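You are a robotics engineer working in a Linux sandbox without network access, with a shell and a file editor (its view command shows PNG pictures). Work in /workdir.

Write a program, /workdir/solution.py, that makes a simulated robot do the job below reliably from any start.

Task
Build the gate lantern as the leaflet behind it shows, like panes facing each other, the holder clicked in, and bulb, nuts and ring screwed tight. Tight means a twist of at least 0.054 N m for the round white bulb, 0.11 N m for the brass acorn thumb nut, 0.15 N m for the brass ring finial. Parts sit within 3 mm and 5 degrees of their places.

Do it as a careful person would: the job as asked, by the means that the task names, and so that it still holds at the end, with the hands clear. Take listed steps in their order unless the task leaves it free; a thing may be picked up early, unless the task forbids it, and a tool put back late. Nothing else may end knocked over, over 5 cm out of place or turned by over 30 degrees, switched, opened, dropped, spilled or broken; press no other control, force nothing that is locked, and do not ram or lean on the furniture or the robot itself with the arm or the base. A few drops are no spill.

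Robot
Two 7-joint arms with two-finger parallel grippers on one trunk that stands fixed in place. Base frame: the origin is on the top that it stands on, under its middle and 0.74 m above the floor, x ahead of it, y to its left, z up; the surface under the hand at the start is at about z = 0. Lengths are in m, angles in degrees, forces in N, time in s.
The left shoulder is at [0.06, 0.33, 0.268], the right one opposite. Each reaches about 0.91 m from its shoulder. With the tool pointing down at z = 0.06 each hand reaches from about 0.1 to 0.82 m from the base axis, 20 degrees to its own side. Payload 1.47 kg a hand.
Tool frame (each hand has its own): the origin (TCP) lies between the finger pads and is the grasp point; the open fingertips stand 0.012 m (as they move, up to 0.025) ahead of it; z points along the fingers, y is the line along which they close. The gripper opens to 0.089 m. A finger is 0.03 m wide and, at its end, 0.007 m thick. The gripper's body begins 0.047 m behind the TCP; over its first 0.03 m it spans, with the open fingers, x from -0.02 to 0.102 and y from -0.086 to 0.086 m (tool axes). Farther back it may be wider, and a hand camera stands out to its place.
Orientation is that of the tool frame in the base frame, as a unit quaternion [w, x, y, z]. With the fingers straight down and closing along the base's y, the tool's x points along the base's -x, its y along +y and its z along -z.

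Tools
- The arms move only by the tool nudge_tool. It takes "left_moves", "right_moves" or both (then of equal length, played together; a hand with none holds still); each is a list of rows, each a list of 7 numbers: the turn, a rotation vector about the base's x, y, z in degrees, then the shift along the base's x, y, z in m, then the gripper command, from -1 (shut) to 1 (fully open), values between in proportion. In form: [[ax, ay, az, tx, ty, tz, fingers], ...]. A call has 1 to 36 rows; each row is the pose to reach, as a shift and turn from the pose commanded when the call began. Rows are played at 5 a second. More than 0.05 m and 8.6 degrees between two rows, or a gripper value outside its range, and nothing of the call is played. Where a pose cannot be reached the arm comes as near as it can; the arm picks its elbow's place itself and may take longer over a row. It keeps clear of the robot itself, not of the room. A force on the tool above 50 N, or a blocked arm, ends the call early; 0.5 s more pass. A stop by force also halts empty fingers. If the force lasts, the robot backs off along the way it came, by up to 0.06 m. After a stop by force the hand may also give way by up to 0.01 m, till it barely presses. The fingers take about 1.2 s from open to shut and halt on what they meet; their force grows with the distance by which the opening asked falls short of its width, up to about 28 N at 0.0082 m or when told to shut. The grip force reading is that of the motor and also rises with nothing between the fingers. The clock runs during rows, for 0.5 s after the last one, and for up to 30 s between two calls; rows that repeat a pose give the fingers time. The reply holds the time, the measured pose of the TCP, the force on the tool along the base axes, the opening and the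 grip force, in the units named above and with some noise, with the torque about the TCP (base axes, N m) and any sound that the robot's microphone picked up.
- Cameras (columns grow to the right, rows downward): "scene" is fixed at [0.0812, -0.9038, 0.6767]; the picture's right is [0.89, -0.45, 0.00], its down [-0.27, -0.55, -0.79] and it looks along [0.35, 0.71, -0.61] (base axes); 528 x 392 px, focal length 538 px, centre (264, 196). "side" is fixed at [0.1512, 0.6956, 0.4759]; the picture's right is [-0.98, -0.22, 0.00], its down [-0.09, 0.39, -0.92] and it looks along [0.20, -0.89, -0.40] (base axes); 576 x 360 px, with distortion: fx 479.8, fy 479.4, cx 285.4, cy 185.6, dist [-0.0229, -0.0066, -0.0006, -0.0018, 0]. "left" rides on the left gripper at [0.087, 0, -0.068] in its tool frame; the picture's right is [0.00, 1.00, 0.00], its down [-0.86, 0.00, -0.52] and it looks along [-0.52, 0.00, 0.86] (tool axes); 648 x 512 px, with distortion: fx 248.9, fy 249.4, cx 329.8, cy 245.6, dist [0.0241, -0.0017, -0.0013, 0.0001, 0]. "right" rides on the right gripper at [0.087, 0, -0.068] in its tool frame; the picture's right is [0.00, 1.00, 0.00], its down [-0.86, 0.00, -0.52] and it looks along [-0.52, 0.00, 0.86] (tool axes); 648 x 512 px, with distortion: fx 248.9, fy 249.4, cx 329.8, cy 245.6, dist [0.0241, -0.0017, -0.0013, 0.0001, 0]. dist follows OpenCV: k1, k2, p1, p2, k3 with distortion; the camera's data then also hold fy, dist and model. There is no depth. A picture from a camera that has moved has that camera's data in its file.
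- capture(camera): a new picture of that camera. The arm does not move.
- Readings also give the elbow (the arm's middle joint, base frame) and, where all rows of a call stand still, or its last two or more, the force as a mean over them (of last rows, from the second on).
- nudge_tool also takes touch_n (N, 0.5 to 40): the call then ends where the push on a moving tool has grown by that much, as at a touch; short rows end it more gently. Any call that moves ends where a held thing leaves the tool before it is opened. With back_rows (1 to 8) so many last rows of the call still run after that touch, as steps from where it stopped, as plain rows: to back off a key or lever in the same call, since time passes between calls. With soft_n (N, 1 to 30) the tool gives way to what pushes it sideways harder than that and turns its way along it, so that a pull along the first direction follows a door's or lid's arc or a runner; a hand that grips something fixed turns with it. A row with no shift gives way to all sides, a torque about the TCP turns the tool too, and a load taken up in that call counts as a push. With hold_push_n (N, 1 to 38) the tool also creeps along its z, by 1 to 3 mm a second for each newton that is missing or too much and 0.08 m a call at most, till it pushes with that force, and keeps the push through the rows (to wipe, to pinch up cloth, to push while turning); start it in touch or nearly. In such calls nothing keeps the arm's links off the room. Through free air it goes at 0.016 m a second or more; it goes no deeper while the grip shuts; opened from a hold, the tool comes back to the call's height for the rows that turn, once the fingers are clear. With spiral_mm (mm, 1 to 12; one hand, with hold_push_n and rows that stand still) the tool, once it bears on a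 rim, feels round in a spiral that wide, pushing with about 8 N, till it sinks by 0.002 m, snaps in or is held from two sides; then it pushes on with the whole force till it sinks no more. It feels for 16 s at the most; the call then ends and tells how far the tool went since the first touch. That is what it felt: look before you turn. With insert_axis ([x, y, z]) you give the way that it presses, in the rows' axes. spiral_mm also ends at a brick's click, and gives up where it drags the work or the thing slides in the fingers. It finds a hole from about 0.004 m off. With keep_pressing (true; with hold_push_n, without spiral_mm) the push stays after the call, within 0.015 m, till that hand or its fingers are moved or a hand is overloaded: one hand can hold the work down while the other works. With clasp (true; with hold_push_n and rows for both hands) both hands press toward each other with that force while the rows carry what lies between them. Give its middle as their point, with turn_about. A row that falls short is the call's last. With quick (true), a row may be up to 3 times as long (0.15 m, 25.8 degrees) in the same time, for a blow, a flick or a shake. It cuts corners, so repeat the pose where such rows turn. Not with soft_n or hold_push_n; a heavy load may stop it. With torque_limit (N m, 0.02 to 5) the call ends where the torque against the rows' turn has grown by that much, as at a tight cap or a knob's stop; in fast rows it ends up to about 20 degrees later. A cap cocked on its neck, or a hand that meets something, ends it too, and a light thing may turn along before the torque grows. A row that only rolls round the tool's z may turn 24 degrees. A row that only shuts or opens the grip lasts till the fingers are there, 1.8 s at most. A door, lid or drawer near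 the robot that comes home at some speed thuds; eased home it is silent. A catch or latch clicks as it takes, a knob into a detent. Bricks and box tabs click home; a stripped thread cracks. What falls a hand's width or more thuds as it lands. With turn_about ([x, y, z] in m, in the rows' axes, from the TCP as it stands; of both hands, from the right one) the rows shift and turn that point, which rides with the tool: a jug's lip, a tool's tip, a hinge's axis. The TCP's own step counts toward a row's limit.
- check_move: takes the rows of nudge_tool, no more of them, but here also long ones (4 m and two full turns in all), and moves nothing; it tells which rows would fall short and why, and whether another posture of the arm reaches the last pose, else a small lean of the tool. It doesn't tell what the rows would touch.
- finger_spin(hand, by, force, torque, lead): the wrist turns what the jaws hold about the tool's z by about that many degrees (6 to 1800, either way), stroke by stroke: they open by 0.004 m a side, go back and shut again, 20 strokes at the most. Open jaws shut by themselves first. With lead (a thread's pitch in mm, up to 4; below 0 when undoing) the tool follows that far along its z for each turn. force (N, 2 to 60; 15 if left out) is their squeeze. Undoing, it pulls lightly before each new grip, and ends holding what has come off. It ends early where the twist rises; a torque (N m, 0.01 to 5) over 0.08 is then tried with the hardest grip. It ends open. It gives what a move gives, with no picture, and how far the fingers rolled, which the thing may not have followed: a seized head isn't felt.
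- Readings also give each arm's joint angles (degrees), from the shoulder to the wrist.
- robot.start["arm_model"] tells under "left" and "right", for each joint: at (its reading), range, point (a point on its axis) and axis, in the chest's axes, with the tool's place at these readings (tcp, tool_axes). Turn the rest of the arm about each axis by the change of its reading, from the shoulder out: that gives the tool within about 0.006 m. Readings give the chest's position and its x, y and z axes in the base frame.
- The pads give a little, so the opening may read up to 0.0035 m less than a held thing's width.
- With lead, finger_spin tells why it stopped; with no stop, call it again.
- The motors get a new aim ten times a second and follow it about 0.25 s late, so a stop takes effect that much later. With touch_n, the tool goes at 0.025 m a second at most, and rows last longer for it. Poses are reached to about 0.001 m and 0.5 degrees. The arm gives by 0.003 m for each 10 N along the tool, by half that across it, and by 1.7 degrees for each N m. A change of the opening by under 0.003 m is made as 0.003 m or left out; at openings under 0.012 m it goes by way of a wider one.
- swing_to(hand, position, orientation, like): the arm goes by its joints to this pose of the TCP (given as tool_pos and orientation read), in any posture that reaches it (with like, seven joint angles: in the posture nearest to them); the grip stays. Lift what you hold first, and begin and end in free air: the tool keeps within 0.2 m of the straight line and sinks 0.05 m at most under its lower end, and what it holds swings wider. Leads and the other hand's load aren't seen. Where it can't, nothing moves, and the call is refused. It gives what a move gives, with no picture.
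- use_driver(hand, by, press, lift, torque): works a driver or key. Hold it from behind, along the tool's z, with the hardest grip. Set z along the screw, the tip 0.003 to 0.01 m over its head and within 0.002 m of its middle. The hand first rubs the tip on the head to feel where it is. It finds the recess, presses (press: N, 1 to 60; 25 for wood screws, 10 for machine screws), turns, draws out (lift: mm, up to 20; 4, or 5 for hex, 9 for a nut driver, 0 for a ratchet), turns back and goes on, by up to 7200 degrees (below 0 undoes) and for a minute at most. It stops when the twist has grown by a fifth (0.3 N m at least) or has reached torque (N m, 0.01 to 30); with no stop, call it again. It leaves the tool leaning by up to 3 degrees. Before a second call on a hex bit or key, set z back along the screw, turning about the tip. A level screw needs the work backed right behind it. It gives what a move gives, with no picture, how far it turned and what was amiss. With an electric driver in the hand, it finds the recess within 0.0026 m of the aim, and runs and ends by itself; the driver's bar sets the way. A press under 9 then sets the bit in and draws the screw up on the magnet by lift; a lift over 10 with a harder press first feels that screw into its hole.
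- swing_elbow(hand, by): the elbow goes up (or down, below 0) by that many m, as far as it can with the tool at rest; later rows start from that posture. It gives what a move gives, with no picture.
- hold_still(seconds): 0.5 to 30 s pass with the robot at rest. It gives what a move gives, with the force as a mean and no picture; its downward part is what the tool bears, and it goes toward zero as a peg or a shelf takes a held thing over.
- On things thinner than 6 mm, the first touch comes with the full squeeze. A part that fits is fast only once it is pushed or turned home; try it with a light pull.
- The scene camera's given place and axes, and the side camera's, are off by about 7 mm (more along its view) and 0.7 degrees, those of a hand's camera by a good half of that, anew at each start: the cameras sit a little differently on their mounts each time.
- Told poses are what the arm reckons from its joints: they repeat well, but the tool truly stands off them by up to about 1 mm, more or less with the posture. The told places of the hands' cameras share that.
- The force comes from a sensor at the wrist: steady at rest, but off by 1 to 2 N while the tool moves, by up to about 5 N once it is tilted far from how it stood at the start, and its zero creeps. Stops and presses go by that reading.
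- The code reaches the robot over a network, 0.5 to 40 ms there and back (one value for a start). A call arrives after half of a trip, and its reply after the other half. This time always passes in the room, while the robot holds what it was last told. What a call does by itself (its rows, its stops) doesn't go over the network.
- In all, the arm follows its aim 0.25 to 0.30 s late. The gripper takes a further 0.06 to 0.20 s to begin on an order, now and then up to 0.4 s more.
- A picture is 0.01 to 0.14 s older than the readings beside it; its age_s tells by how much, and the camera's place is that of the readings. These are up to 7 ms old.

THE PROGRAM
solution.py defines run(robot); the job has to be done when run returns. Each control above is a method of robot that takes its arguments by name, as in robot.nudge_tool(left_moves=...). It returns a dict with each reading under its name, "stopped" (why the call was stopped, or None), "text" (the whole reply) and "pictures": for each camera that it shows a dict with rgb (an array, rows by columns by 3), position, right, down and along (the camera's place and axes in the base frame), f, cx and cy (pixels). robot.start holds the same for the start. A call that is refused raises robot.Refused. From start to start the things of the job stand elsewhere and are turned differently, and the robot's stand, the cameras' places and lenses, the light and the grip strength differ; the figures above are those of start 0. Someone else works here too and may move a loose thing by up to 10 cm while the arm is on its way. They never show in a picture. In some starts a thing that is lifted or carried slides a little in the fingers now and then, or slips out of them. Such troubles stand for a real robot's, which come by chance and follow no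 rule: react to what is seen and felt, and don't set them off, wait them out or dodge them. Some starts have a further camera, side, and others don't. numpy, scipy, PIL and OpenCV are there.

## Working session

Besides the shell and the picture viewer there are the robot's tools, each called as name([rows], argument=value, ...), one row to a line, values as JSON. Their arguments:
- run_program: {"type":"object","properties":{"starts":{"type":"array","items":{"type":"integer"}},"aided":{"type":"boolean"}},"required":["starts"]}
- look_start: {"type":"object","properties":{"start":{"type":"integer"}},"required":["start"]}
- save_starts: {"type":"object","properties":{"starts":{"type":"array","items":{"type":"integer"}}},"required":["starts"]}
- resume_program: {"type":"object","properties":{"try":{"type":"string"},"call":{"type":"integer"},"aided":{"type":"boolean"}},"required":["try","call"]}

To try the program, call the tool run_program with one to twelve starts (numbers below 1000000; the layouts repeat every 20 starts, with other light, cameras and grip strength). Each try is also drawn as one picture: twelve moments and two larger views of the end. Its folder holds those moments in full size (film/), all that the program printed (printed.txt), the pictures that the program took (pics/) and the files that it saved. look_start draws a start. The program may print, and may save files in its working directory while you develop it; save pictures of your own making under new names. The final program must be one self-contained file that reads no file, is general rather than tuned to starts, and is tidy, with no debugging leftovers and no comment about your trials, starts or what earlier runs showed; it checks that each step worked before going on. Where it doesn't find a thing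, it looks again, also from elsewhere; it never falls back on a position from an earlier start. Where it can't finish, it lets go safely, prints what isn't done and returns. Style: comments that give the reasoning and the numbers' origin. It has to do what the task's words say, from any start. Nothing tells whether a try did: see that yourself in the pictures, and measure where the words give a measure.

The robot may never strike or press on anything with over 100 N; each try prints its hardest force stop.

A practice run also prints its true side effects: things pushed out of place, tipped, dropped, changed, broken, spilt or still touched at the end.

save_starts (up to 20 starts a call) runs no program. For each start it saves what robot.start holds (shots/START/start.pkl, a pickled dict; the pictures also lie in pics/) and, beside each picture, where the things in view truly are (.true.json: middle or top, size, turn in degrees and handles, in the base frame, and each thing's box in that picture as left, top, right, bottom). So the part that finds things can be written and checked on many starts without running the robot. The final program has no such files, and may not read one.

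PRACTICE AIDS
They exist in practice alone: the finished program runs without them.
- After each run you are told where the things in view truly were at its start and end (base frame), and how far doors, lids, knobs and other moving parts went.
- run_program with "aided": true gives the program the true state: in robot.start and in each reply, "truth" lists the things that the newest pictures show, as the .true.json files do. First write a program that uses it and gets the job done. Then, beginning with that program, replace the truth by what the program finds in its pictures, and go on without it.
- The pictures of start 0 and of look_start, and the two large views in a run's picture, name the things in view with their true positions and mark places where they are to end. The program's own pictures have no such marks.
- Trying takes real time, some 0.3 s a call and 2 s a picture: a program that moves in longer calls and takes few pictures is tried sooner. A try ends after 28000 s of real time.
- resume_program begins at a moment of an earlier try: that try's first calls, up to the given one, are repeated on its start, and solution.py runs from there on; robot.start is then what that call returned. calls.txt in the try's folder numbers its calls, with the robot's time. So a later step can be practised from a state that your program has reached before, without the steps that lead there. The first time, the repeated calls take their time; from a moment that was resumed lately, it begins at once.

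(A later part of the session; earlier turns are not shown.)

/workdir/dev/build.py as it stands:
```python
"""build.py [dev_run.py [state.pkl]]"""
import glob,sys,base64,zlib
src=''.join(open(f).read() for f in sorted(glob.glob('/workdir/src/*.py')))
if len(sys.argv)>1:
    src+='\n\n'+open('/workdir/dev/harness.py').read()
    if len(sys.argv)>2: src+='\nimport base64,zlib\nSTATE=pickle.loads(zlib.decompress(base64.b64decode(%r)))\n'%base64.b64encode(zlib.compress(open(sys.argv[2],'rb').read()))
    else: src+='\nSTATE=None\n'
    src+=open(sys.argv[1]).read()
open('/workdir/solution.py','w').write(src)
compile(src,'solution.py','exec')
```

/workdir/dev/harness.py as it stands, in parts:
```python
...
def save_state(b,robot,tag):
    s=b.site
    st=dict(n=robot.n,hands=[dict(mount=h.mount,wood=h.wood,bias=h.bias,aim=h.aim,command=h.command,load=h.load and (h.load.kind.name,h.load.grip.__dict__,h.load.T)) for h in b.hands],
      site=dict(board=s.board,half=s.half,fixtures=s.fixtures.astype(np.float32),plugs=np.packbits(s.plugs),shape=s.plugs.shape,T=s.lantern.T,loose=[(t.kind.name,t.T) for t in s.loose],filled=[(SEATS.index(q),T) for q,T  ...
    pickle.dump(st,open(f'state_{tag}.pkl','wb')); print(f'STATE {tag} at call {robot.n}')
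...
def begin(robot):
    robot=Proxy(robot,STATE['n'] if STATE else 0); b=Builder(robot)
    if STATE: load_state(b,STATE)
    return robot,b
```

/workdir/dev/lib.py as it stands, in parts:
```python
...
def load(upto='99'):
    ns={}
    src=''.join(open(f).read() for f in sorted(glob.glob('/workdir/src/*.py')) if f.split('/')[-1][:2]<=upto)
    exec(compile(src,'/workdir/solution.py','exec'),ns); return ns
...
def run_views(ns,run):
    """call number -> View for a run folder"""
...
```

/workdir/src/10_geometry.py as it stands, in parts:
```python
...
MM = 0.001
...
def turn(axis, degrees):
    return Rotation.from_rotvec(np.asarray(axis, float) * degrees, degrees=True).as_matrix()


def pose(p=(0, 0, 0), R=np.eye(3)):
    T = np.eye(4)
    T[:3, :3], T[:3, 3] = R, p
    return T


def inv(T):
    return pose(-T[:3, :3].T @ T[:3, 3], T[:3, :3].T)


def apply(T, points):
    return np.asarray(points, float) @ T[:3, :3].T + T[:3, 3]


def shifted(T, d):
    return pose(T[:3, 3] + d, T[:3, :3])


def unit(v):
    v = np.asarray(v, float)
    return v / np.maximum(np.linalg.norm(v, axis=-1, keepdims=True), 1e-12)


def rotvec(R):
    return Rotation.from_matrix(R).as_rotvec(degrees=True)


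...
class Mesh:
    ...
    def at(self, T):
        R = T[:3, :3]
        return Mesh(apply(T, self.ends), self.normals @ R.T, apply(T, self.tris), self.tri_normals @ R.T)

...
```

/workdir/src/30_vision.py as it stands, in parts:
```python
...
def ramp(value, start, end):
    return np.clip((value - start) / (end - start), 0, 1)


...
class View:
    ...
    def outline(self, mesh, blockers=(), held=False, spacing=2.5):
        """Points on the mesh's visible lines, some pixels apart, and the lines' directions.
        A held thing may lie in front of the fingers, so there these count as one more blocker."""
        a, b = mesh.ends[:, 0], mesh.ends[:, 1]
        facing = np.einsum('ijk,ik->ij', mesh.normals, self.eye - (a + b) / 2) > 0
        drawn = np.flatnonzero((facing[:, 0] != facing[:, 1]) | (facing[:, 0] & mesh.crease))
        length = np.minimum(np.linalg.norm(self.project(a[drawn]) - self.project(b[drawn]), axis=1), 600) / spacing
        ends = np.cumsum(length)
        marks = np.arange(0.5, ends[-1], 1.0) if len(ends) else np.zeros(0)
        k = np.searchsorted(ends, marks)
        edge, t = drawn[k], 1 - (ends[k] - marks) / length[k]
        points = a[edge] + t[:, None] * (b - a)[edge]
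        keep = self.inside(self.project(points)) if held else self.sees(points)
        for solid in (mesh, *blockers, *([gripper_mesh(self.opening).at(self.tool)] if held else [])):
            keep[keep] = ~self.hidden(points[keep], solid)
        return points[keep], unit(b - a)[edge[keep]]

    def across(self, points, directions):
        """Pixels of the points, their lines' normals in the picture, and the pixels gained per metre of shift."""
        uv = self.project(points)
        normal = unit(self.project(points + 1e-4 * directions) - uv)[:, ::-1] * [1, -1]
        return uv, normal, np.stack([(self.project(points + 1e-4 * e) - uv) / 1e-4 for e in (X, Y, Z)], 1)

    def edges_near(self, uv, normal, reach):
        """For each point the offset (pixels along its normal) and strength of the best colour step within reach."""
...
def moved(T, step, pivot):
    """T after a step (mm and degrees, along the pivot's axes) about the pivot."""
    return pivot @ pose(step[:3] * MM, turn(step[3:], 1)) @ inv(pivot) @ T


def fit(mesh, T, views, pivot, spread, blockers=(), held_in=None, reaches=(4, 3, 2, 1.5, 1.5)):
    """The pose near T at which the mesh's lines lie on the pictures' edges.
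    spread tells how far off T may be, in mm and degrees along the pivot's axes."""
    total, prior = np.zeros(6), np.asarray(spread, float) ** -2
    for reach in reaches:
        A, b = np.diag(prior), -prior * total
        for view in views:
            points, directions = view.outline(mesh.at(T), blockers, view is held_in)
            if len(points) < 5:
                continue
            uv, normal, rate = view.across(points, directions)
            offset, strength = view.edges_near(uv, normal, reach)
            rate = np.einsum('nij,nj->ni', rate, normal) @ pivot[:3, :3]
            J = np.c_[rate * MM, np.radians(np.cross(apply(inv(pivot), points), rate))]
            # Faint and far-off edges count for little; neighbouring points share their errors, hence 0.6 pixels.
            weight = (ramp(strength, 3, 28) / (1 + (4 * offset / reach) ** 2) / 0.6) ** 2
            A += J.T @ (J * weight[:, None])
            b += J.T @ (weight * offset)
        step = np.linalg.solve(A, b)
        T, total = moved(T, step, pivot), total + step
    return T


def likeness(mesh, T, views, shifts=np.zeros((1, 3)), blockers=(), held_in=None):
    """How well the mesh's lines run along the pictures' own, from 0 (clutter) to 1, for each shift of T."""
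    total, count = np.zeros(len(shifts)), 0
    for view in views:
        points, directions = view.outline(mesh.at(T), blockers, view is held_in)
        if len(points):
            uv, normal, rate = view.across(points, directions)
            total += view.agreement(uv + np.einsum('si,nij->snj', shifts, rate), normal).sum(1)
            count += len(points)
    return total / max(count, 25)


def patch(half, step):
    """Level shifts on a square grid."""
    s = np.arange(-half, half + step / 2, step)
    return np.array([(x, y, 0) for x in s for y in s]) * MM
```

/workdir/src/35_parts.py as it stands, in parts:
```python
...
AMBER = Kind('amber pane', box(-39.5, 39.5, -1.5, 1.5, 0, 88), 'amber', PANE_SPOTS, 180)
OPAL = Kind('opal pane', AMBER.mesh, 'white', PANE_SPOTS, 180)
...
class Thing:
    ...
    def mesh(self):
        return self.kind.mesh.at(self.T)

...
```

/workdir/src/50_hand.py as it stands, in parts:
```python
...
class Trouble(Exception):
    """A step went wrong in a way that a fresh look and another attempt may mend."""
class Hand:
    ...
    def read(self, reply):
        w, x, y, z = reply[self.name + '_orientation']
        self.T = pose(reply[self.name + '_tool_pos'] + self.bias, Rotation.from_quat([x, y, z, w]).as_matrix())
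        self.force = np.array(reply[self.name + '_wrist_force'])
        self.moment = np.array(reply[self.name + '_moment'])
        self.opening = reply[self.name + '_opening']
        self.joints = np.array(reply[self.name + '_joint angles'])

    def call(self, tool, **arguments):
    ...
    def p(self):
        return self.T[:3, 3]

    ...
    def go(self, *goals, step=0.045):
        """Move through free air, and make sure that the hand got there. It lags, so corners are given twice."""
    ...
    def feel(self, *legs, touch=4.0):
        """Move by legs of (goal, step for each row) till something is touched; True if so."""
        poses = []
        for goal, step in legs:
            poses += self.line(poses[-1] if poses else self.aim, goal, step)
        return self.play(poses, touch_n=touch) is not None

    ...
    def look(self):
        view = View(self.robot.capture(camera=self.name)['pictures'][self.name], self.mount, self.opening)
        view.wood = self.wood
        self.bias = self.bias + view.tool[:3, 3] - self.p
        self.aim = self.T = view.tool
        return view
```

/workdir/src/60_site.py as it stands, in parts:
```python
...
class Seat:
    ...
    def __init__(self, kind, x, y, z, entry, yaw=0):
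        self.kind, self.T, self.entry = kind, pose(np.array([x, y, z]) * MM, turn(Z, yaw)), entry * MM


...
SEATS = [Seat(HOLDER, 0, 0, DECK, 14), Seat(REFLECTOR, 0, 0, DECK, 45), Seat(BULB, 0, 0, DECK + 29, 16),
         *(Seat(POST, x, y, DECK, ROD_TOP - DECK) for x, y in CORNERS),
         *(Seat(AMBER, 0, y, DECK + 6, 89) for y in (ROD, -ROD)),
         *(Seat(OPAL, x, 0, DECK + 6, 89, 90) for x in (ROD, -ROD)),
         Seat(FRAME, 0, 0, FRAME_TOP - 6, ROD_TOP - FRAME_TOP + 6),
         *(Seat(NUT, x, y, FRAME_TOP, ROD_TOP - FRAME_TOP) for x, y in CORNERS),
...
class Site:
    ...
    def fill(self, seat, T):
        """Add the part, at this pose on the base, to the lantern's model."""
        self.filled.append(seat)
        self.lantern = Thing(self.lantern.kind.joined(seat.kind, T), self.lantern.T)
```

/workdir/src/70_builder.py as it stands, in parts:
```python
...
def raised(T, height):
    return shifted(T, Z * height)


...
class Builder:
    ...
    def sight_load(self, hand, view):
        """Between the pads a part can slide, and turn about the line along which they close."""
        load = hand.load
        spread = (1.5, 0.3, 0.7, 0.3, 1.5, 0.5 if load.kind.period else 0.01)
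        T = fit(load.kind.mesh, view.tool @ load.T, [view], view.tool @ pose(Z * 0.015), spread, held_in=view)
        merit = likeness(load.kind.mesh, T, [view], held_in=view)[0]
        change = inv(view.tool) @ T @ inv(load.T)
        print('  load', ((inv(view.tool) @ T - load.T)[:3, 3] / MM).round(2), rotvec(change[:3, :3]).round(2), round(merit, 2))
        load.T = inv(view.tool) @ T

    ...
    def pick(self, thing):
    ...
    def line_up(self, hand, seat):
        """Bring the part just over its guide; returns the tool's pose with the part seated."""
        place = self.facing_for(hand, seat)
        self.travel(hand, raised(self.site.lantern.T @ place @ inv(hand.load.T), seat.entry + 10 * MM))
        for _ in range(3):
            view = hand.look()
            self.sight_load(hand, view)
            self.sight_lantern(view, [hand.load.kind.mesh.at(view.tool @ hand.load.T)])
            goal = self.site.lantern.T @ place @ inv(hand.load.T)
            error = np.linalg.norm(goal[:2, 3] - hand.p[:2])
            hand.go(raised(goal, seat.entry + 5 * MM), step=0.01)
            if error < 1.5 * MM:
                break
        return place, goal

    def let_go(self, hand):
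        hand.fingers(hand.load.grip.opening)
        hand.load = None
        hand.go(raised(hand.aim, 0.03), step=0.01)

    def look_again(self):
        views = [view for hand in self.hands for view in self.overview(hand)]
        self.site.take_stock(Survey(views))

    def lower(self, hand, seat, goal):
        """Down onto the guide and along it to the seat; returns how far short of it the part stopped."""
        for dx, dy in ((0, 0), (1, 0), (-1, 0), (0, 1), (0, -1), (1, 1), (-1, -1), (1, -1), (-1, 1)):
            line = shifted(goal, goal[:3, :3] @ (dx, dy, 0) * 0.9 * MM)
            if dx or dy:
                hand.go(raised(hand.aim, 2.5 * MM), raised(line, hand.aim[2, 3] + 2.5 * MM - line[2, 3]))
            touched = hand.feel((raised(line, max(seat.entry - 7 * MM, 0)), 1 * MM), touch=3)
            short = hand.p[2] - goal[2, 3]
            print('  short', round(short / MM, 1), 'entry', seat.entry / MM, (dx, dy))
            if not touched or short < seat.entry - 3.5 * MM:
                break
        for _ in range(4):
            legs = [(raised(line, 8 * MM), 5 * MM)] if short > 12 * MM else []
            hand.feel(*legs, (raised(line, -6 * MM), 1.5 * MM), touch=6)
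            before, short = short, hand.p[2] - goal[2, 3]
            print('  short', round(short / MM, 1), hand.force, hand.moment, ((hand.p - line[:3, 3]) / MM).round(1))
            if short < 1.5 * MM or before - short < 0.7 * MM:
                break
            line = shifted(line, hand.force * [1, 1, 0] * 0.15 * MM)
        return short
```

View /workdir/v/a.png

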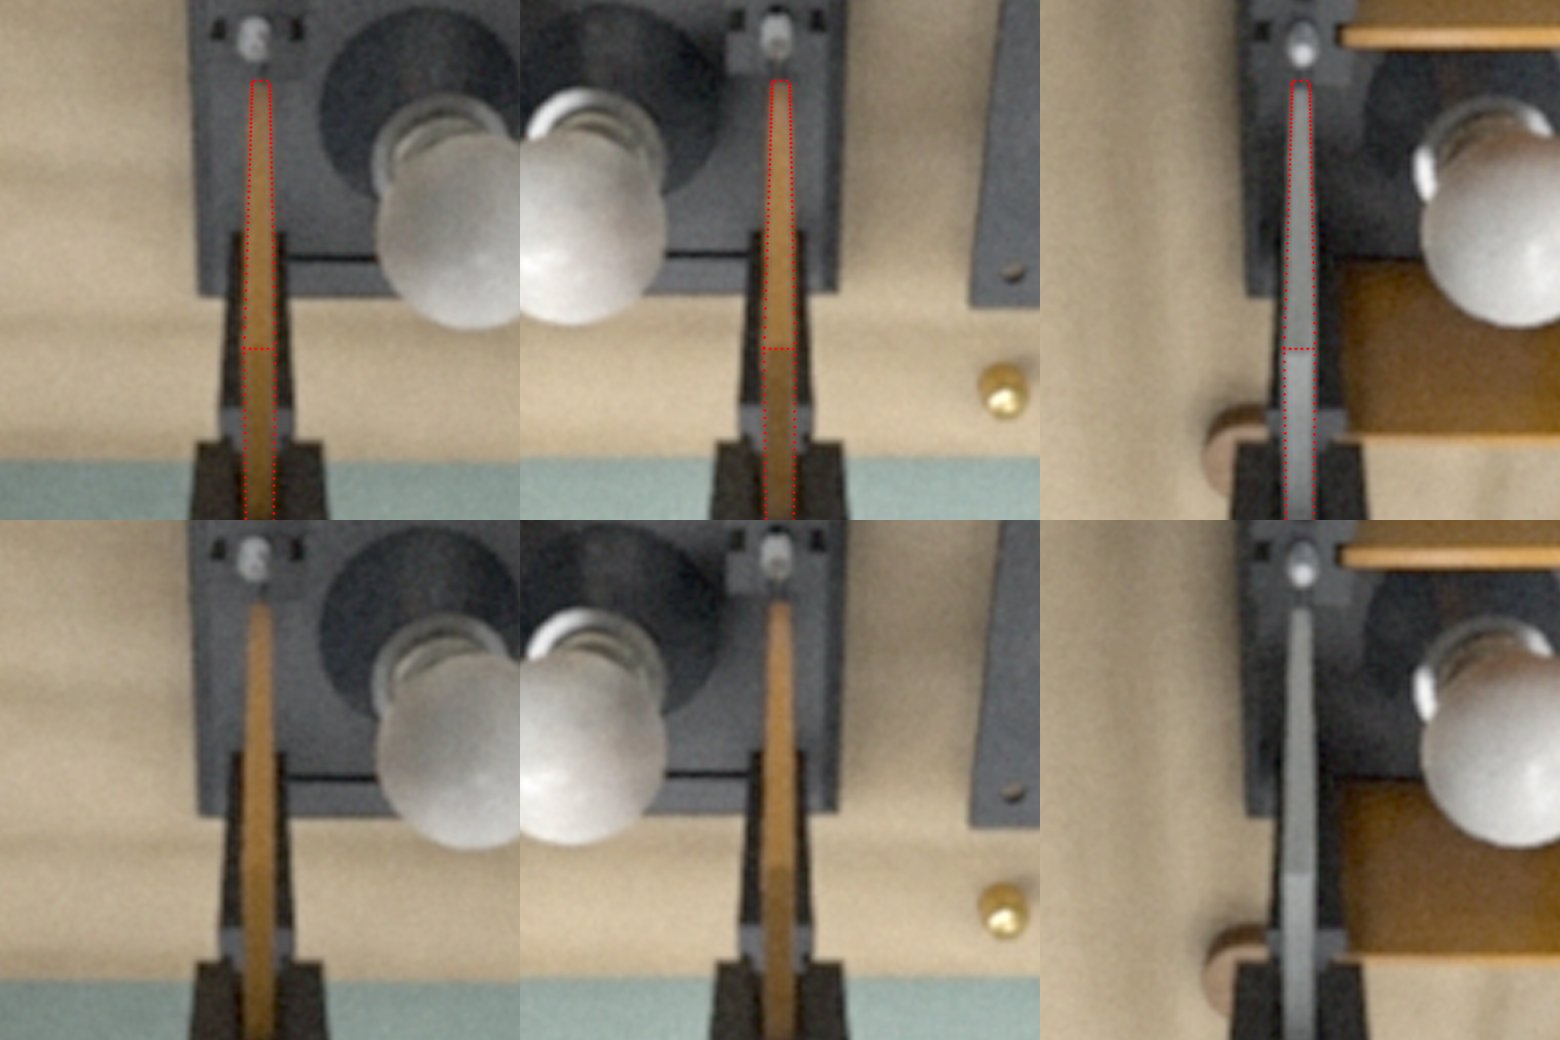

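```bash
cd /workdir; python - <<'EOF'
s=open('src/30_vision.py').read()
s=s.replace('''        """Points on the mesh's visible lines, some pixels apart, and the lines' directions.
        A held thing may lie in front of the fingers, so there these count as one more blocker."""''','''        """Points on the mesh's visible lines, some pixels apart, the lines' directions and, on its rim, the way out.
        A held thing may lie in front of the fingers, so there these count as one more blocker."""''')
s=s.replace('''        return points[keep], unit(b - a)[edge[keep]]
''','''        edge = edge[keep]
        return points[keep], unit(b - a)[edge], mesh.normals[edge].sum(1) * (facing[edge, :1] != facing[edge, 1:])
''')
i=s.index('def fit('); j=s.index('def likeness(')
s=s[:i]+'''def fit(mesh, T, views, pivot, spread, blockers=(), held_in=None, reaches=(4, 3, 2, 1.5, 1.5)):
    """The pose near T at which the mesh's lines lie on the pictures' edges.
    spread tells how far off T may be, in mm and degrees along the pivot's axes. Blur makes things look some
    0.4 pixels larger or smaller all round; that is a seventh unknown, or it would be taken for nearness."""
    total, prior = np.zeros(7), np.r_[spread, 0.4] ** -2.0
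    for reach in reaches:
        A, b = np.diag(prior), -prior * total
        for view in views:
            points, directions, outward = view.outline(mesh.at(T), blockers, view is held_in)
            if len(points) < 5:
                continue
            uv, normal, rate = view.across(points, directions)
            rate = np.einsum('nij,nj->ni', rate, normal)
            grows = np.sign((rate * outward).sum(1))
            offset, strength = view.edges_near(uv + total[6] * grows[:, None] * normal, normal, reach)
            rate = rate @ pivot[:3, :3]
            J = np.c_[rate * MM, np.radians(np.cross(apply(inv(pivot), points), rate)), grows]
            # Faint and far-off edges count for little; neighbouring points share their errors, hence 0.6 pixels.
            weight = (ramp(strength, 3, 28) / (1 + (4 * offset / reach) ** 2) / 0.6) ** 2
            A += J.T @ (J * weight[:, None])
            b += J.T @ (weight * offset)
        step = np.linalg.solve(A, b)
        T, total = moved(T, step[:6], pivot), total + step
    return T


'''+s[j:]
s=s.replace('''        points, directions = view.outline(mesh.at(T), blockers, view is held_in)
        if len(points):''','''        points, directions, _ = view.outline(mesh.at(T), blockers, view is held_in)
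        if len(points):''')
open('src/30_vision.py','w').write(s)
EOF
cat > dev/t11.py <<'EOF'
from lib import *
import sys
ns=load(); globals().update(ns)
K={k.name:k for k in list(ns.values()) if isinstance(k,Kind)}
for run in sys.argv[1:]:
  V=run_views(ns,run)
  for k,v in V.items():
    if not v.load: continue
    kind=K[v.load[0]]; T0=v.tool@v.load[1]
    out=[]
    for spread in ((1.5, 0.3, 0.7, 0.3, 1.5, 0.5),(1, 0.3, 0.4, 0.3, 0.5, 0.5)):
        T=fit(kind.mesh,T0,[v],v.tool@pose(Z*0.015),spread,held_in=v)
        out+=[((inv(v.tool)@T-v.load[1])[:3,3]/MM).round(2),rotvec((inv(v.tool)@T@inv(v.load[1]))[:3,:3]).round(2)]
    print(run,k,kind.name,*out)
EOF
cd dev; python t11.py 011_start9 012_start9 013_start9
```

```text
011_start9 94 reflector [-0.25 -0.08  0.08] [0.05 0.09 0.  ] [-0.22 -0.08  0.05] [ 0.06  0.08 -0.01]
011_start9 107 bulb [-0.55 -0.1   0.3 ] [0.04 0.22 0.02] [-0.41 -0.09  0.08] [0.05 0.13 0.01]
011_start9 110 bulb [-0.28 -0.05  0.02] [ 0.03 -0.23  0.01] [-0.04 -0.05  0.01] [0.03 0.   0.01]
011_start9 115 bulb [ 0.   -0.16  0.41] [ 0.07  0.17 -0.  ] [ 0.13 -0.17  0.2 ] [ 0.07  0.04 -0.01]
012_start9 124 post [-0.32 -0.49  0.47] [ 0.32 -0.53 -0.17] [-0.16 -0.49  0.31] [ 0.33 -0.42 -0.2 ]
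012_start9 127 post [0.03 0.16 0.12] [-0.12  0.21  0.04] [-0.09  0.16  0.04] [-0.12  0.06  0.03]
013_start9 127 post [0.22 0.06 0.11] [-0.01  0.24 -0.12] [0.25 0.05 0.02] [-0.01  0.18 -0.11]
013_start9 141 post [-0.33 -0.36 -0.  ] [ 0.14  0.2  -0.03] [-0.33 -0.36 -0.08] [ 0.14  0.12 -0.06]
013_start9 155 post [ 0.11 -0.2  -0.14] [ 0.1   0.79 -0.08] [-1.04 -0.22 -0.14] [ 0.12 -0.01 -0.07]
013_start9 169 post [-1.08 -0.28  0.05] [ 0.12 -0.22 -0.03] [-1.04 -0.28  0.02] [ 0.12 -0.21 -0.03]
013_start9 183 amber pane [ 0.82 -0.33  0.04] [0.06 0.19 0.22] [ 0.67 -0.33  0.09] [0.06 0.09 0.22]
013_start9 200 amber pane [ 0.8  -0.24  0.06] [0.02 0.31 0.21] [ 0.56 -0.24  0.1 ] [0.02 0.17 0.21]
013_start9 223 opal pane [ 3.07 -0.06 -0.05] [-0.05  1.85  0.11] [-0.23 -0.12 -0.05] [-0.04  0.15  0.17]
013_start9 243 opal pane [-0.74 -0.14  0.01] [ 0.05 -0.38  0.14] [ 0.05 -0.13 -0.  ] [0.05 0.03 0.14]
```

```bash
cd /workdir; cat > dev/t12.py <<'EOF'
from lib import *
ns=load(); globals().update(ns)
V=run_views(ns,'013_start9')
np.set_printoptions(linewidth=200,suppress=True)
for k in (183,223):
    v=V[k]; T=v.tool@v.load[1]
    P,d,o=v.outline(AMBER.mesh.at(T),(),True)
    uv,n,rate=v.across(P,d); rate=np.einsum('nij,nj->ni',rate,n); g=np.sign((rate*o).sum(1))
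    off,st=v.edges_near(uv,n,3)
    L=apply(inv(v.tool),P)/MM
    ends=np.abs(n[:,1])>0.7
    print(k,'ends'); print(np.c_[L,uv,n[:,1],g,off,st][ends].round(1))
    for side in (1,-1):
        m=~ends&(np.sign(L[:,1])==side); o_=np.argsort(uv[m,1])
        print((off*g)[m][o_].round(1))
    u=int(round(uv[ends][0,0])); r=int(uv[ends][:,1].min()); print(r); print(v.raw[r-6:r+6,u-4:u+5,1])
EOF
cd dev; python t12.py
```

```text
183 ends
[[ 39.5   0.7  92.5 330.3 177.6   1.   -1.    1.1  15.3]
 [ 39.5  -1.   92.5 327.8 177.6   1.   -1.    0.9  14.7]
 [-39.5  -1.4   4.5 326.4 370.   -1.   -1.    0.9  26.5]
 [-39.5  -0.1   4.5 328.9 370.1  -1.   -1.    0.7  36.9]
 [-39.5   1.3   4.5 331.4 370.1  -1.   -1.    0.7  16.6]
 [ 39.5   1.3   4.5 332.5 245.9   1.    0.    0.7   5.6]
 [ 39.5   0.4   4.5 330.  245.9   1.    0.   -1.2   4.3]
 [ 39.5  -0.5   4.5 327.5 245.9   1.    0.   -1.1   6.7]
 [ 39.5  -1.5   4.5 325.  245.9   1.    0.    0.5   7.8]]
[-0.5 -0.2  0.1  0.3  0.2  0.1  0.2  0.1  0.  -0.  -0.2 -0.1 -0.1 -0.2 -0.2 -0.3  0.1  0.1  0.1  0.4  0.3  0.3  0.2  0.1 -0.1 -0.  -0.1 -0.1 -0.1 -0.1  0.  -0.1 -0.2 -0.3  0.1 -0.1 -0.1 -0.3 -0.1
 -0.1 -0.6  0.3 -0.5 -0.5 -0.6 -0.6 -0.6 -0.5 -0.5 -0.4 -0.4 -0.5 -0.6 -0.6]
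[-0.1  0.2  0.4  0.4  0.5  0.8  0.7  0.7  0.6  0.5  0.5  0.5  0.6  0.5  0.5  0.6  0.6  0.5  0.6  0.7  0.7  0.6  0.5  0.5  0.6  0.4  0.8  0.5  0.5  0.6  0.3  0.1 -0.  -0.5  1.   0.5  0.4  0.4  0.3
  0.2  0.3 -0.  -0.   0.1  0.3  0.4  0.5  0.4  0.3  0.3  0.3  0.3  0.4  0.4  0.4]
177
[[104 103  98  91  79  63  50  47  45]
 [ 82  86  84  76  63  55  47  43  44]
 [ 59  58  59  54  41  39  42  44  43]
 [ 47  47  50  42  28  32  40  42  42]
 [ 45  49  47  37  31  36  42  44  43]
 [ 48  48  44  37  35  40  42  44  42]
 [ 51  46  49  44  39  41  44  42  41]
 [ 52  49  52  48  42  43  45  46  43]
 [ 55  59  61  59  52  50  48  50  49]
 [ 57  60  64  63  61  57  52  48  49]
 [ 59  61  62  63  62  58  53  49  48]
 [ 57  64  65  65  66  62  52  50  46]]
223 ends
[[ 39.5   0.7  92.5 330.3 177.6   1.   -1.    2.3  30.5]
 [ 39.5  -1.   92.5 327.8 177.6   1.   -1.    2.3  26. ]
 [-39.5  -1.4   4.5 326.4 370.   -1.   -1.   -0.7   2.4]
 [-39.5  -0.1   4.5 328.9 370.1  -1.   -1.   -0.2   4.7]
 [-39.5   1.3   4.5 331.4 370.1  -1.   -1.    0.2   3.4]
 [ 39.5   1.3   4.5 332.5 245.9   1.    0.    0.9   9.1]
 [ 39.5   0.4   4.5 330.  245.9   1.    0.    1.4  22.2]
 [ 39.5  -0.5   4.5 327.5 245.9   1.    0.    1.4  26.4]
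 [ 39.5  -1.5   4.5 325.  245.9   1.    0.    1.3  16.4]]
[-0.5 -0.1 -0.   0.1  0.2  0.1  0.2  0.2  0.1  0.1  0.1  0.   0.1 -0.  -0.   0.3  0.4  0.2  0.4  0.5  0.4  0.4  0.4  0.3  0.2  0.3  0.1 -0.1 -0.2 -0.2 -0.2 -0.3 -0.6 -0.6 -0.4 -0.1 -0.2 -0.  -0.1
  0.1  0.  -0.1 -0.4 -0.5 -0.5 -0.4 -0.5 -0.5 -0.3 -0.4 -0.4 -0.4 -0.4 -0.4]
[ 0.8 -0.1 -0.1 -0.1  0.   0.   0.2  0.3  0.3  0.4  0.5  0.6  0.4  0.3  0.2  0.2  0.2  0.2  0.4  0.5  0.6  0.4  0.3  0.3  0.2  0.3  0.3  0.4  0.4  0.3  0.4  0.1  0.1  0.4  0.3  0.3  0.3  0.4  0.3
  0.4  0.4  0.4 -0.2 -0.1 -0.  -0.   0.   0.1  0.1  0.1  0.2  0.2  0.1  0.1  0.2]
177
[[ 71 111 154 184 187 181 143 100  70]
 [ 57  91 139 174 180 167 129  86  61]
 [ 51  70 109 141 148 130  94  68  58]
 [ 45  51  69  88  90  77  58  57  57]
 [ 40  42  46  48  54  46  43  53  56]
 [ 44  45  39  37  46  43  43  54  57]
 [ 43  47  43  39  47  45  46  54  57]
 [ 41  48  42  40  46  42  42  53  55]
 [ 42  47  50  51  53  47  37  41  45]
 [ 47  57  72  76  74  64  46  39  41]
 [ 47  68  92  95  93  81  56  41  41]
 [ 49  68  94 102  98  85  62  44  37]]
```

```bash
cd /workdir; cp src/30_vision.py /tmp/30_old.py; python - <<'EOF'
s=open('src/30_vision.py').read()
old=s[s.index("            # Faint and far-off edges count"):s.index("            A += J.T @ (J * weight")]
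s=s.replace(old,'''            # Faint and far-off edges count for little. Points on lines that run alike share their errors, so
            # that any number of them tell no more than ten would: a short edge holds its own against a long one.
            trust = ramp(strength, 3, 28) ** 2
            alike = (np.abs(normal @ normal.T) > 0.97) @ trust
            weight = trust / (1 + (2.5 * offset / reach) ** 2) ** 2 / (1 + alike / 10) / 0.35 ** 2
''')
open('src/30_vision.py','w').write(s)
EOF
cd dev; python t11.py 011_start9 012_start9 013_start9; cat f1.py
```

```text
011_start9 94 reflector [-0.37 -0.1   0.12] [ 0.08 -0.1   0.01] [-0.31 -0.09  0.08] [ 0.07 -0.04  0.01]
011_start9 107 bulb [-0.81 -0.11  0.6 ] [0.04 0.28 0.02] [-0.5  -0.12  0.24] [0.04 0.19 0.05]
011_start9 110 bulb [-1.37  0.    0.1 ] [-0.02 -1.42  0.03] [-0.15 -0.05  0.04] [ 0.03 -0.1   0.01]
011_start9 115 bulb [-0.26 -0.28  0.48] [ 0.18 -0.09  0.01] [ 0.07 -0.25  0.23] [ 0.15 -0.   -0.01]
012_start9 124 post [-0.46 -0.47  0.65] [ 0.32 -0.51 -0.2 ] [-0.2  -0.48  0.4 ] [ 0.32 -0.49 -0.17]
012_start9 127 post [0.05 0.16 0.13] [-0.16  0.24  0.07] [-0.04  0.16  0.04] [-0.14  0.09  0.04]
013_start9 127 post [0.12 0.04 0.25] [ 0.    0.28 -0.11] [0.2  0.04 0.06] [ 0.    0.19 -0.09]
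013_start9 141 post [-0.36 -0.33  0.04] [ 0.13  0.21 -0.07] [-0.34 -0.33 -0.06] [ 0.13  0.13 -0.08]
013_start9 155 post [-1.12 -0.21  0.04] [ 0.14  0.1  -0.11] [-1.39 -0.23 -0.06] [ 0.14 -0.15 -0.11]
013_start9 169 post [-1.22 -0.28  0.19] [ 0.15 -0.23 -0.07] [-1.11 -0.28  0.07] [ 0.14 -0.24 -0.06]
013_start9 183 amber pane [ 0.39 -0.26  0.23] [ 0.04 -0.02  0.16] [ 0.63 -0.27  0.1 ] [0.04 0.09 0.16]
013_start9 200 amber pane [-0.69 -0.21  0.72] [ 0.02 -0.24  0.15] [-0.24 -0.19  0.37] [ 0.01 -0.12  0.13]
013_start9 223 opal pane [-1.76 -0.1  -0.09] [-0.04 -0.61  0.12] [-1.68 -0.09 -0.03] [-0.04 -0.54  0.12]
013_start9 243 opal pane [-0.78 -0.11  0.  ] [ 0.03 -0.39  0.13] [-0.71 -0.1   0.04] [ 0.03 -0.33  0.12]
from lib import *
import sys,time
globals().update(load('40'))
def prep(s,verbose=True):
    d=pickle.load(open(f'sv/{s}.pkl','rb')); S=d['shots']
    def mk(mounts):
        V=[View(sh['pic'],mounts[sh['hand']],sh['w']) for sh in S]
        for h in mounts:
            w=wood_colour([v for v,sh in zip(V,S) if sh['hand']==h])
            for v,sh in zip(V,S):
                if sh['hand']==h: v.wood=w
        return V
    mounts=dict(left=np.eye(4),right=np.eye(4)); V=mk(mounts); t=time.time()
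    base=Survey([v for v,sh in zip(V,S) if sh['tag']=='survey']).find(BASE)[0]
    if verbose: print(s,'base',base.T[:3,3].round(4),round(heading(base.T[:3,0]),1),round(base.merit,2),round(time.time()-t,1))
    for h in mounts:
        mounts[h],e=calibrate([v for v,sh in zip(V,S) if sh['hand']==h and sh['tag']=='cal'],base)
        if verbose: print('  ',h,(mounts[h][:3,3]*1000).round(2),rotvec(mounts[h][:3,:3]).round(2),round(e,2))
    V=mk(mounts); base=refine(base,best_views(V,base,8))
    return d,V,base
if __name__=='__main__':
  for s in map(int,sys.argv[1:]):
    d,V,base=prep(s); print('  base',(base.T[:3,3]-d['base']).round(4)*1000,round(base.merit,2))
    sv=Survey(V); things=[base]; B,half=sv.board(); print('  board',(B[:3,3]-d['base']).round(3),round(heading(B[:3,0]),1),half.round(3))
    loc=apply(inv(B),np.dstack([sv.grid,sv.grid[...,0]*0])); behind=loc[...,0]>half[0]+0.0; off=(np.abs(loc[...,:2])>half+0.05).any(-1)
    for kind,n in ((FRAME,1),(ROOF,1),(POST,4),(DISC,1),(AMBER,2),(BULB,1),(OPAL,2),(HOLDER,1),(REFLECTOR,1),(STAND,1),(RING,1),(NUT,4)):
        t=time.time(); f=sv.find(kind,n,[x for x in things if not (kind is STAND and x.kind is BULB)],off|(behind if kind is not RING else False)); things+=f
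        out=[]
        for x in f:
            e=min(np.linalg.norm(np.array(tr['centre'])-x.middle) for tr in d['truth'])
            out.append(f"{x.middle.round(3).tolist() if e>0.003 else round(e*1000,1)} t{angle_between(x.T[:3,2],Z):.0f} m{x.merit:.2f}")
        rest=[m for m in sv.matches if all(np.linalg.norm(m.middle-x.middle)>0.015 for x in f)]
        if len(f)<n or min(x.merit for x in f)<0.55 or any(m.merit>0.3 for m in rest): print('  ',kind.name,out,'next',[f'{m.merit:.2f}' for m in sorted(rest,key=lambda m:-m.merit)[:2]],round(time.time()-t,1))
    pickle.dump([(x.kind.name,x.T) for x in things],open(f'sv/{s}_found.pkl','wb'))
```

```bash
cd /workdir; python - <<'EOF'
s=open('src/70_builder.py').read()
i=s.index('    def lower(self')
s=s[:i]+'''    def thread(self, hand, seat, goal):
        """Peck for the way onto the guide; returns the seated pose, shifted to the line that went in.
        Sliding about under pressure would drag and twist the loose parts, so the hand lifts between tries.
        Each miss makes the places round it less likely, and the next try goes to the likeliest left."""
        places = patch(4, 0.25)
        gap = (places[:, None] - places)[..., :2] / seat.window
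        catches = np.exp(-(gap * gap).sum(2) ** 2)
        belief = (1 + ((places[:, :2] / (1.6 * MM, 1 * MM)) ** 2).sum(1)) ** -2
        for attempt in range(24):
            line = shifted(goal, goal[:3, :3] @ places[(catches @ belief).argmax()])
            if attempt:
                hand.go(raised(hand.aim, 3 * MM), raised(line, hand.aim[2, 3] + 3 * MM - line[2, 3]))
            touched = hand.feel((raised(line, seat.entry - 7 * MM), 1 * MM), touch=3)
            here = goal[:3, :3].T @ (hand.p - goal[:3, 3]) * [1, 1, 0]
            print('  peck', (here[:2] / MM).round(1), 'short', round((hand.p[2] - goal[2, 3]) / MM, 1), 'entry', seat.entry / MM)
            if not touched or hand.p[2] - goal[2, 3] < seat.entry - 3.5 * MM:
                return shifted(goal, goal[:3, :3] @ here)
            belief *= 1 - 0.85 * catches[np.linalg.norm(places - here, axis=1).argmin()]
        raise Trouble(f'the {seat.kind.name} found no way in')

    def slide_home(self, hand, line):
        """Along the guide to the seat, easing off where it binds; returns how far short of it the part stopped."""
        short = hand.p[2] - line[2, 3]
        for _ in range(4):
            legs = [(raised(line, 8 * MM), 5 * MM)] if short > 12 * MM else []
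            hand.feel(*legs, (raised(line, -6 * MM), 1.5 * MM), touch=6)
            before, short = short, hand.p[2] - line[2, 3]
            print('  short', round(short / MM, 1), hand.force, hand.moment, ((hand.p - line[:3, 3]) / MM).round(1))
            if short < 1.5 * MM or before - short < 0.7 * MM:
                break
            line = shifted(line, hand.force * [1, 1, 0] * 0.15 * MM)
        return short
'''
s=s.replace("raised(self.site.lantern.T @ place @ inv(hand.load.T), seat.entry + 10 * MM))","raised(self.site.lantern.T @ place @ inv(hand.load.T), seat.entry + (25 if seat.kind in (AMBER, OPAL) else 12) * MM))")
s=s.replace("spread = (1.5, 0.3, 0.7, 0.3, 1.5, 0.5 if load.kind.period else 0.01)","spread = (1, 0.3, 0.4, 0.3, 0.7, 0.5 if load.kind.period else 0.01)")
open('src/70_builder.py','w').write(s)
s=open('src/60_site.py').read()
s=s.replace("self.kind, self.T, self.entry = kind, pose(np.array([x, y, z]) * MM, turn(Z, yaw)), entry * MM","self.kind, self.T, self.entry = kind, pose(np.array([x, y, z]) * MM, turn(Z, yaw)), entry * MM\n        self.window = np.array((0.9, 0.55) if kind in (AMBER, OPAL) else (1, 1)) * MM")
open('src/60_site.py','w').write(s)
EOF
cat > dev/r2.py <<'EOF'
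def get(b,kind):
    for k in range(2):
        try: return b.pick([t for t in b.site.loose if t.kind is kind][0])
        except Trouble as e: print('TROUBLE',e); b.look_again()
def run(robot):
    robot,b=begin(robot); hand=b.hands[1]
    hand.load.T=inv(hand.load.grip.tool)
    for i in range(9,13):
        seat=SEATS[i]
        if i>9: hand=get(b,seat.kind); hand.look()
        place,goal=b.line_up(hand,seat); save_state(b,robot,f'{i}_over')
        if i==12: break
        short=b.slide_home(hand,b.thread(hand,seat,goal))
        if short>0.005: hand.look(); return
        b.let_go(hand); hand.look(); b.site.fill(seat,place); save_state(b,robot,f'{i}_done')
    def where(): print('AT',(goal[:3,:3].T@(hand.p-goal[:3,3])*[1,1,-1]/MM).round(1),rotvec(hand.T[:3,:3]@goal[:3,:3].T).round(1))
    for dx,dy in ((4,0),(2,0),(1,0),(0,1.5),(0,0)):
        line=shifted(goal,goal[:3,:3]@(dx,dy,0)*MM)
        hand.go(raised(hand.aim,goal[2,3]+0.013-hand.p[2]),raised(line,0.013)); hand.feel((line,0.001),touch=3); where()
    hand.look(); save_state(b,robot,'nut_on')
    for k in range(6):
        r=hand.call('finger_spin',hand=hand.name,by=720,force=15,torque=0.14,lead=1); where()
        if 'torque asked' in r['text']: break
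    hand.look()
EOF
python dev/build.py dev/r2.py runs/013_start9/state_9_over.pkl
```

```text
(no output)
```

resume_program(try="013_start9", call=224)

```text
start 9: the program ran to its end; ended at 759 s after 69 calls; force stops 0; side effects: none; picture: runs/015_start9/film.png
truly, at the start (base frame, m): silver cone reflector middle [0.347, 0.06, 0.032], turned -76.0 degrees; grooved corner post middle [0.255, 0.155, 0.06], turned -90.0 degrees; amber pane middle [0.255, 0.245, 0.056], turned -90.0 degrees; grooved corner post middle [0.325, 0.155, 0.06], turned -90.0 degrees; opal pane middle [0.325, 0.245, 0.056], turned -90.0 degrees; grooved corner post middle [0.395, 0.155, 0.06], turned -90.0 degrees; amber pane middle [0.395, 0.245, 0.056], turned -90.0 degrees; grooved corner post middle [0.465, 0.155, 0.06], turned -90.0 degrees; opal pane middle [0.465, 0.245, 0.056], turned -90.0 degrees; square top frame middle [0.345, -0.22, 0.031], turned -90.0 degrees; copper lantern roof middle [0.47, -0.22, 0.047], turned -90.0 degrees; black rain disc middle [0.34, -0.345, 0.027], turned -90.0 degrees; ivory lamp holder middle [0.255, 0.07, 0.035], turned -90.0 degrees; round white bulb middle [0.415, 0.075, 0.049], turned -90.0 degrees; brass acorn thumb nut middle [0.245, -0.18, 0.021], turned -90.0 degrees; brass acorn thumb nut middle [0.245, -0.235, 0.021], turned -90.0 degrees
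truly, at the end (base frame, m): silver cone reflector middle [0.35, -0.055, 0.05], turned -88.0 degrees; grooved corner post middle [0.303, -0.1, 0.078], turned 180.0 degrees; amber pane middle [0.349, -0.009, 0.08], turned 0.0 degrees; grooved corner post middle [0.303, -0.009, 0.078], turned 180.0 degrees; opal pane middle [0.303, -0.054, 0.08], turned -90.0 degrees; grooved corner post middle [0.396, -0.102, 0.078], turned -93.0 degrees; amber pane middle [0.349, -0.1, 0.08], turned -1.0 degrees; grooved corner post middle [0.396, -0.009, 0.077], turned 180.0 degrees; opal pane middle [0.396, -0.056, 0.08], turned -90.0 degrees; square top frame middle [0.35, -0.056, 0.128], turned -90.0 degrees; copper lantern roof middle [0.47, -0.22, 0.047], turned -90.0 degrees; black rain disc middle [0.34, -0.345, 0.027], turned -90.0 degrees; ivory lamp holder middle [0.35, -0.055, 0.053], turned -126.0 degrees; round white bulb middle [0.35, -0.056, 0.094], turned -88.0 degrees; brass acorn thumb nut middle [0.245, -0.18, 0.021], turned -90.0 degrees; brass acorn thumb nut middle [0.396, -0.009, 0.14], turned 74.0 degrees
01 w=16.7/25.2 
   [276] capture right
  load [-0.01  0.06 -0.02] [ 0.05 -0.11  0.  ] 0.67
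  lantern [350.62 -54.04  11.95] [ 0.01  0.   -0.21] 0.67
   [277] t=561.9 nudge r 1  p=[397.3, -8.6, 172.8] F=[0.1, 0.4, -0.2] Mz=0.01 w=16.7/24.8 
STATE 12_over at call 277
   [278] t=563.2 nudge r 3  p=[401.1, -5.8, 171.9] F=[-0.1, 0.4, -0.2] Mz=0.01 w=16.7/25.0 
   [279] t=565.3 nudge r 14 {'touch_n': 3} p=[401.2, -5.9, 167.3] F=[0.0, 0.4, 0.6] Mz=0.01 w=16.7/25.4 stopped in row 8: TOUCH
AT [4.4 0.  8.9] [-0.   0.  -0.1]
   [280] t=566.5 nudge r 3  p=[399.1, -7.2, 170.9] F=[0.0, 0.6, 0.0] Mz=0.01 w=16.7/24.8 
   [281] t=568.3 nudge r 14 {'touch_n': 3} p=[399.5, -7.4, 167.2] F=[0.1, 0.5, 0.7] Mz=0.01 w=16.7/25.0 stopped in row 7: TOUCH
AT [2.1 0.5 8.8] [-0.   0.   0.5]
   [282] t=569.5 nudge r 3  p=[398.4, -7.2, 171.2] F=[0.2, 0.5, -0.1] Mz=0.01 w=16.7/25.1 
   [283] t=571.6 nudge r 14 {'touch_n': 3} p=[398.0, -7.4, 166.4] F=[-0.5, 0.3, 0.5] Mz=0.01 w=16.7/25.0 stopped in row 8: TOUCH
AT [ 0.8 -0.3  8.1] [ 0.1  0.1 -0.1]
   [284] t=572.8 nudge r 3  p=[398.3, -8.8, 171.8] F=[0.1, 0.6, -0.1] Mz=0.0 w=16.7/24.8 
   [285] t=574.9 nudge r 14 {'touch_n': 3} p=[398.0, -9.1, 166.4] F=[-0.1, 0.9, 0.4] Mz=0.01 w=16.7/24.6 stopped in row 8: TOUCH
AT [-0.   1.2  8.1] [ 0.1  0.1 -0.1]
   [286] t=576.0 nudge r 3  p=[397.1, -7.7, 171.0] F=[-0.1, 0.5, 0.0] Mz=0.0 w=16.7/24.6 
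   [287] t=578.3 nudge r 14 {'touch_n': 3} p=[397.2, -8.1, 165.5] F=[-0.4, 0.3, 0.5] Mz=0.01 w=16.7/25.0 stopped in row 9: TOUCH
AT [-0.2 -0.1  7.2] [-0.1 -0.3 -0.1]
   [288] capture right
STATE nut_on at call 288
   [289] t=627.1 finge r  {'by': 720, 'force': 15, 'torque': 0.14, 'lead': 1} p=[395.5, -8.6, 162.9] F=[0.0, 0.5, 0.3] Mz=0.0 w=26.0/0.0 fingers rolled: 720.0 strokes: 6
AT [-2.1 -0.8  4.4] [-0.7 -0.4 -0.5]
   [290] t=676.1 finge r  {'by': 720, 'force': 15, 'torque': 0.14, 'lead': 1} p=[395.8, -8.3, 162.5] F=[0.2, 0.6, 0.2] Mz=0.0 w=26.0/0.0 fingers rolled: 720.0 strokes: 6
AT [-1.7 -0.9  4. ] [-0.8 -0.9 -1.2]
   [291] t=725.1 finge r  {'by': 720, 'force': 15, 'torque': 0.14, 'lead': 1} p=[395.8, -8.4, 159.8] F=[0.3, 0.7, 0.5] Mz=0.01 w=26.0/0.0 fingers rolled: 720.0 strokes: 6
AT [-1.8 -0.8  1.3] [-0.8 -1.1 -1.8]
   [292] t=759.2 finge r  {'by': 720, 'force': 15, 'torque': 0.14, 'lead': 1} p=[395.5, -8.4, 158.5] F=[0.3, 0.8, 0.4] Mz=0.01 w=26.0/0.1 fingers rolled: 194.0 strokes: 5 stopped: the twist at the wrist rose to the torque asked for
AT [-2. -1. -0.] [-1.3 -0.5  9.2]
   [293] capture right
```

```bash
cd /workdir; grep -v -e '^   \[' runs/015_start9/printed.txt | cut -c1-220
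```

```text
  place score 5.3
  load [-1.61 -0.18 -0.04] [ 0.01 -0.52  0.16] 0.75
  lantern [350.54 -55.46  11.89] [-0.01 -0.01  0.1 ] 0.54
STATE 9_over at call 227
  peck [ 1.  -0.3] short 82.1 entry 89.0
  short -0.1 [0.6 1.  1.1] [-0.06  0.12  0.  ] [-0.  -0.5 -0.1]
STATE 9_done at call 232
  grip left 6.0 -72 0.015
  seen [ 0.  -0.1 -0. ] 0.2 0.76
  place score 5.3
  load [-0.37 -0.15  0.26] [-0.01 -0.23  0.12] 0.74
  lantern [350.24 -55.77  11.77] [-0.01 -0.01  0.11] 0.5
STATE 10_over at call 242
  peck [ 0.5 -0.2] short 88.4 entry 89.0
  peck [-0.4  0.6] short 81.7 entry 89.0
  short -0.7 [0.3 0.5 1.2] [0.02 0.1  0.01] [ 0.2  0.6 -0.7]
STATE 10_done at call 249
  grip right 6.0 -13 0.037000000000000005
  seen [-0.2 -0.8 -0.1] -0.0 0.77
  place score 5.9
  load [-0.67  0.07  0.22] [-0.09 -0.02  0.14] 0.82
  lantern [350.26 -55.34  12.18] [ 0.04 -0.01 -0.29] 0.64
STATE 11_over at call 260
  peck [-0.3 -0.3] short 7.1 entry 15.0
  short -0.3 [-0.3  0.4  0.2] [-0.16 -0.07  0.  ] [ 0.3 -0.1 -0.3]
STATE 11_done at call 265
  grip right 6.0 3 0.029
  seen [-0.2 -1.2 -0. ] -0.0 0.53
  place score 2.5
  load [-1.08  0.05 -0.2 ] [ 0.04 -0.16  0.  ] 0.66
  lantern [350.35 -54.    12.05] [ 0.01 -0.01 -0.18] 0.67
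  load [-0.01  0.06 -0.02] [ 0.05 -0.11  0.  ] 0.67
  lantern [350.62 -54.04  11.95] [ 0.01  0.   -0.21] 0.67
STATE 12_over at call 277
AT [4.4 0.  8.9] [-0.   0.  -0.1]
AT [2.1 0.5 8.8] [-0.   0.   0.5]
AT [ 0.8 -0.3  8.1] [ 0.1  0.1 -0.1]
AT [-0.   1.2  8.1] [ 0.1  0.1 -0.1]
AT [-0.2 -0.1  7.2] [-0.1 -0.3 -0.1]
STATE nut_on at call 288
AT [-2.1 -0.8  4.4] [-0.7 -0.4 -0.5]
AT [-1.7 -0.9  4. ] [-0.8 -0.9 -1.2]
AT [-1.8 -0.8  1.3] [-0.8 -1.1 -1.8]
AT [-2. -1. -0.] [-1.3 -0.5  9.2]
```

```bash
cd /workdir; for d in runs/007_* runs/01[2-5]*; do echo $d $(stat -c %y $d/solution.py | cut -c12-19) $(stat -c %y $d/film.png | cut -c12-19) $(ls -t $d/pics | head -1 | xargs -I{} stat -c %y $d/pics/{} | cut -c12-19) $(ls -tr $d/pics | head -1 | xargs -I{} stat -c %y $d/pics/{} | cut -c12-19); done; stat -c %y solution.py; tail -3 runs/015_start9/calls.txt | cut -c1-200
```

```text
runs/007_start0 19:28:48 00:00:00 00:00:00 00:00:00
runs/007_start11 19:28:51 00:00:00 00:00:00 00:00:00
runs/007_start14 19:30:38 00:00:00 00:00:00 00:00:00
runs/007_start16 19:30:08 00:00:00 00:00:00 00:00:00
runs/007_start17 19:30:50 00:00:00 00:00:00 00:00:00
runs/007_start7 19:30:22 00:00:00 00:00:00 00:00:00
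runs/007_start8 19:28:47 00:00:00 00:00:00 00:00:00
runs/007_start9 19:28:45 00:00:00 00:00:00 00:00:00
runs/012_start9 20:12:32 00:00:00 00:00:00 00:00:00
runs/013_start9 20:18:06 00:00:00 00:00:00 00:00:00
runs/014_start9 20:26:40 00:00:00 00:00:00 00:00:00
runs/015_start9 20:37:28 00:00:00 00:00:00 00:00:00
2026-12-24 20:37:19.432655313 +0000
291 725.1 s finger_spin
292 759.2 s finger_spin
293 759.2 s capture
```

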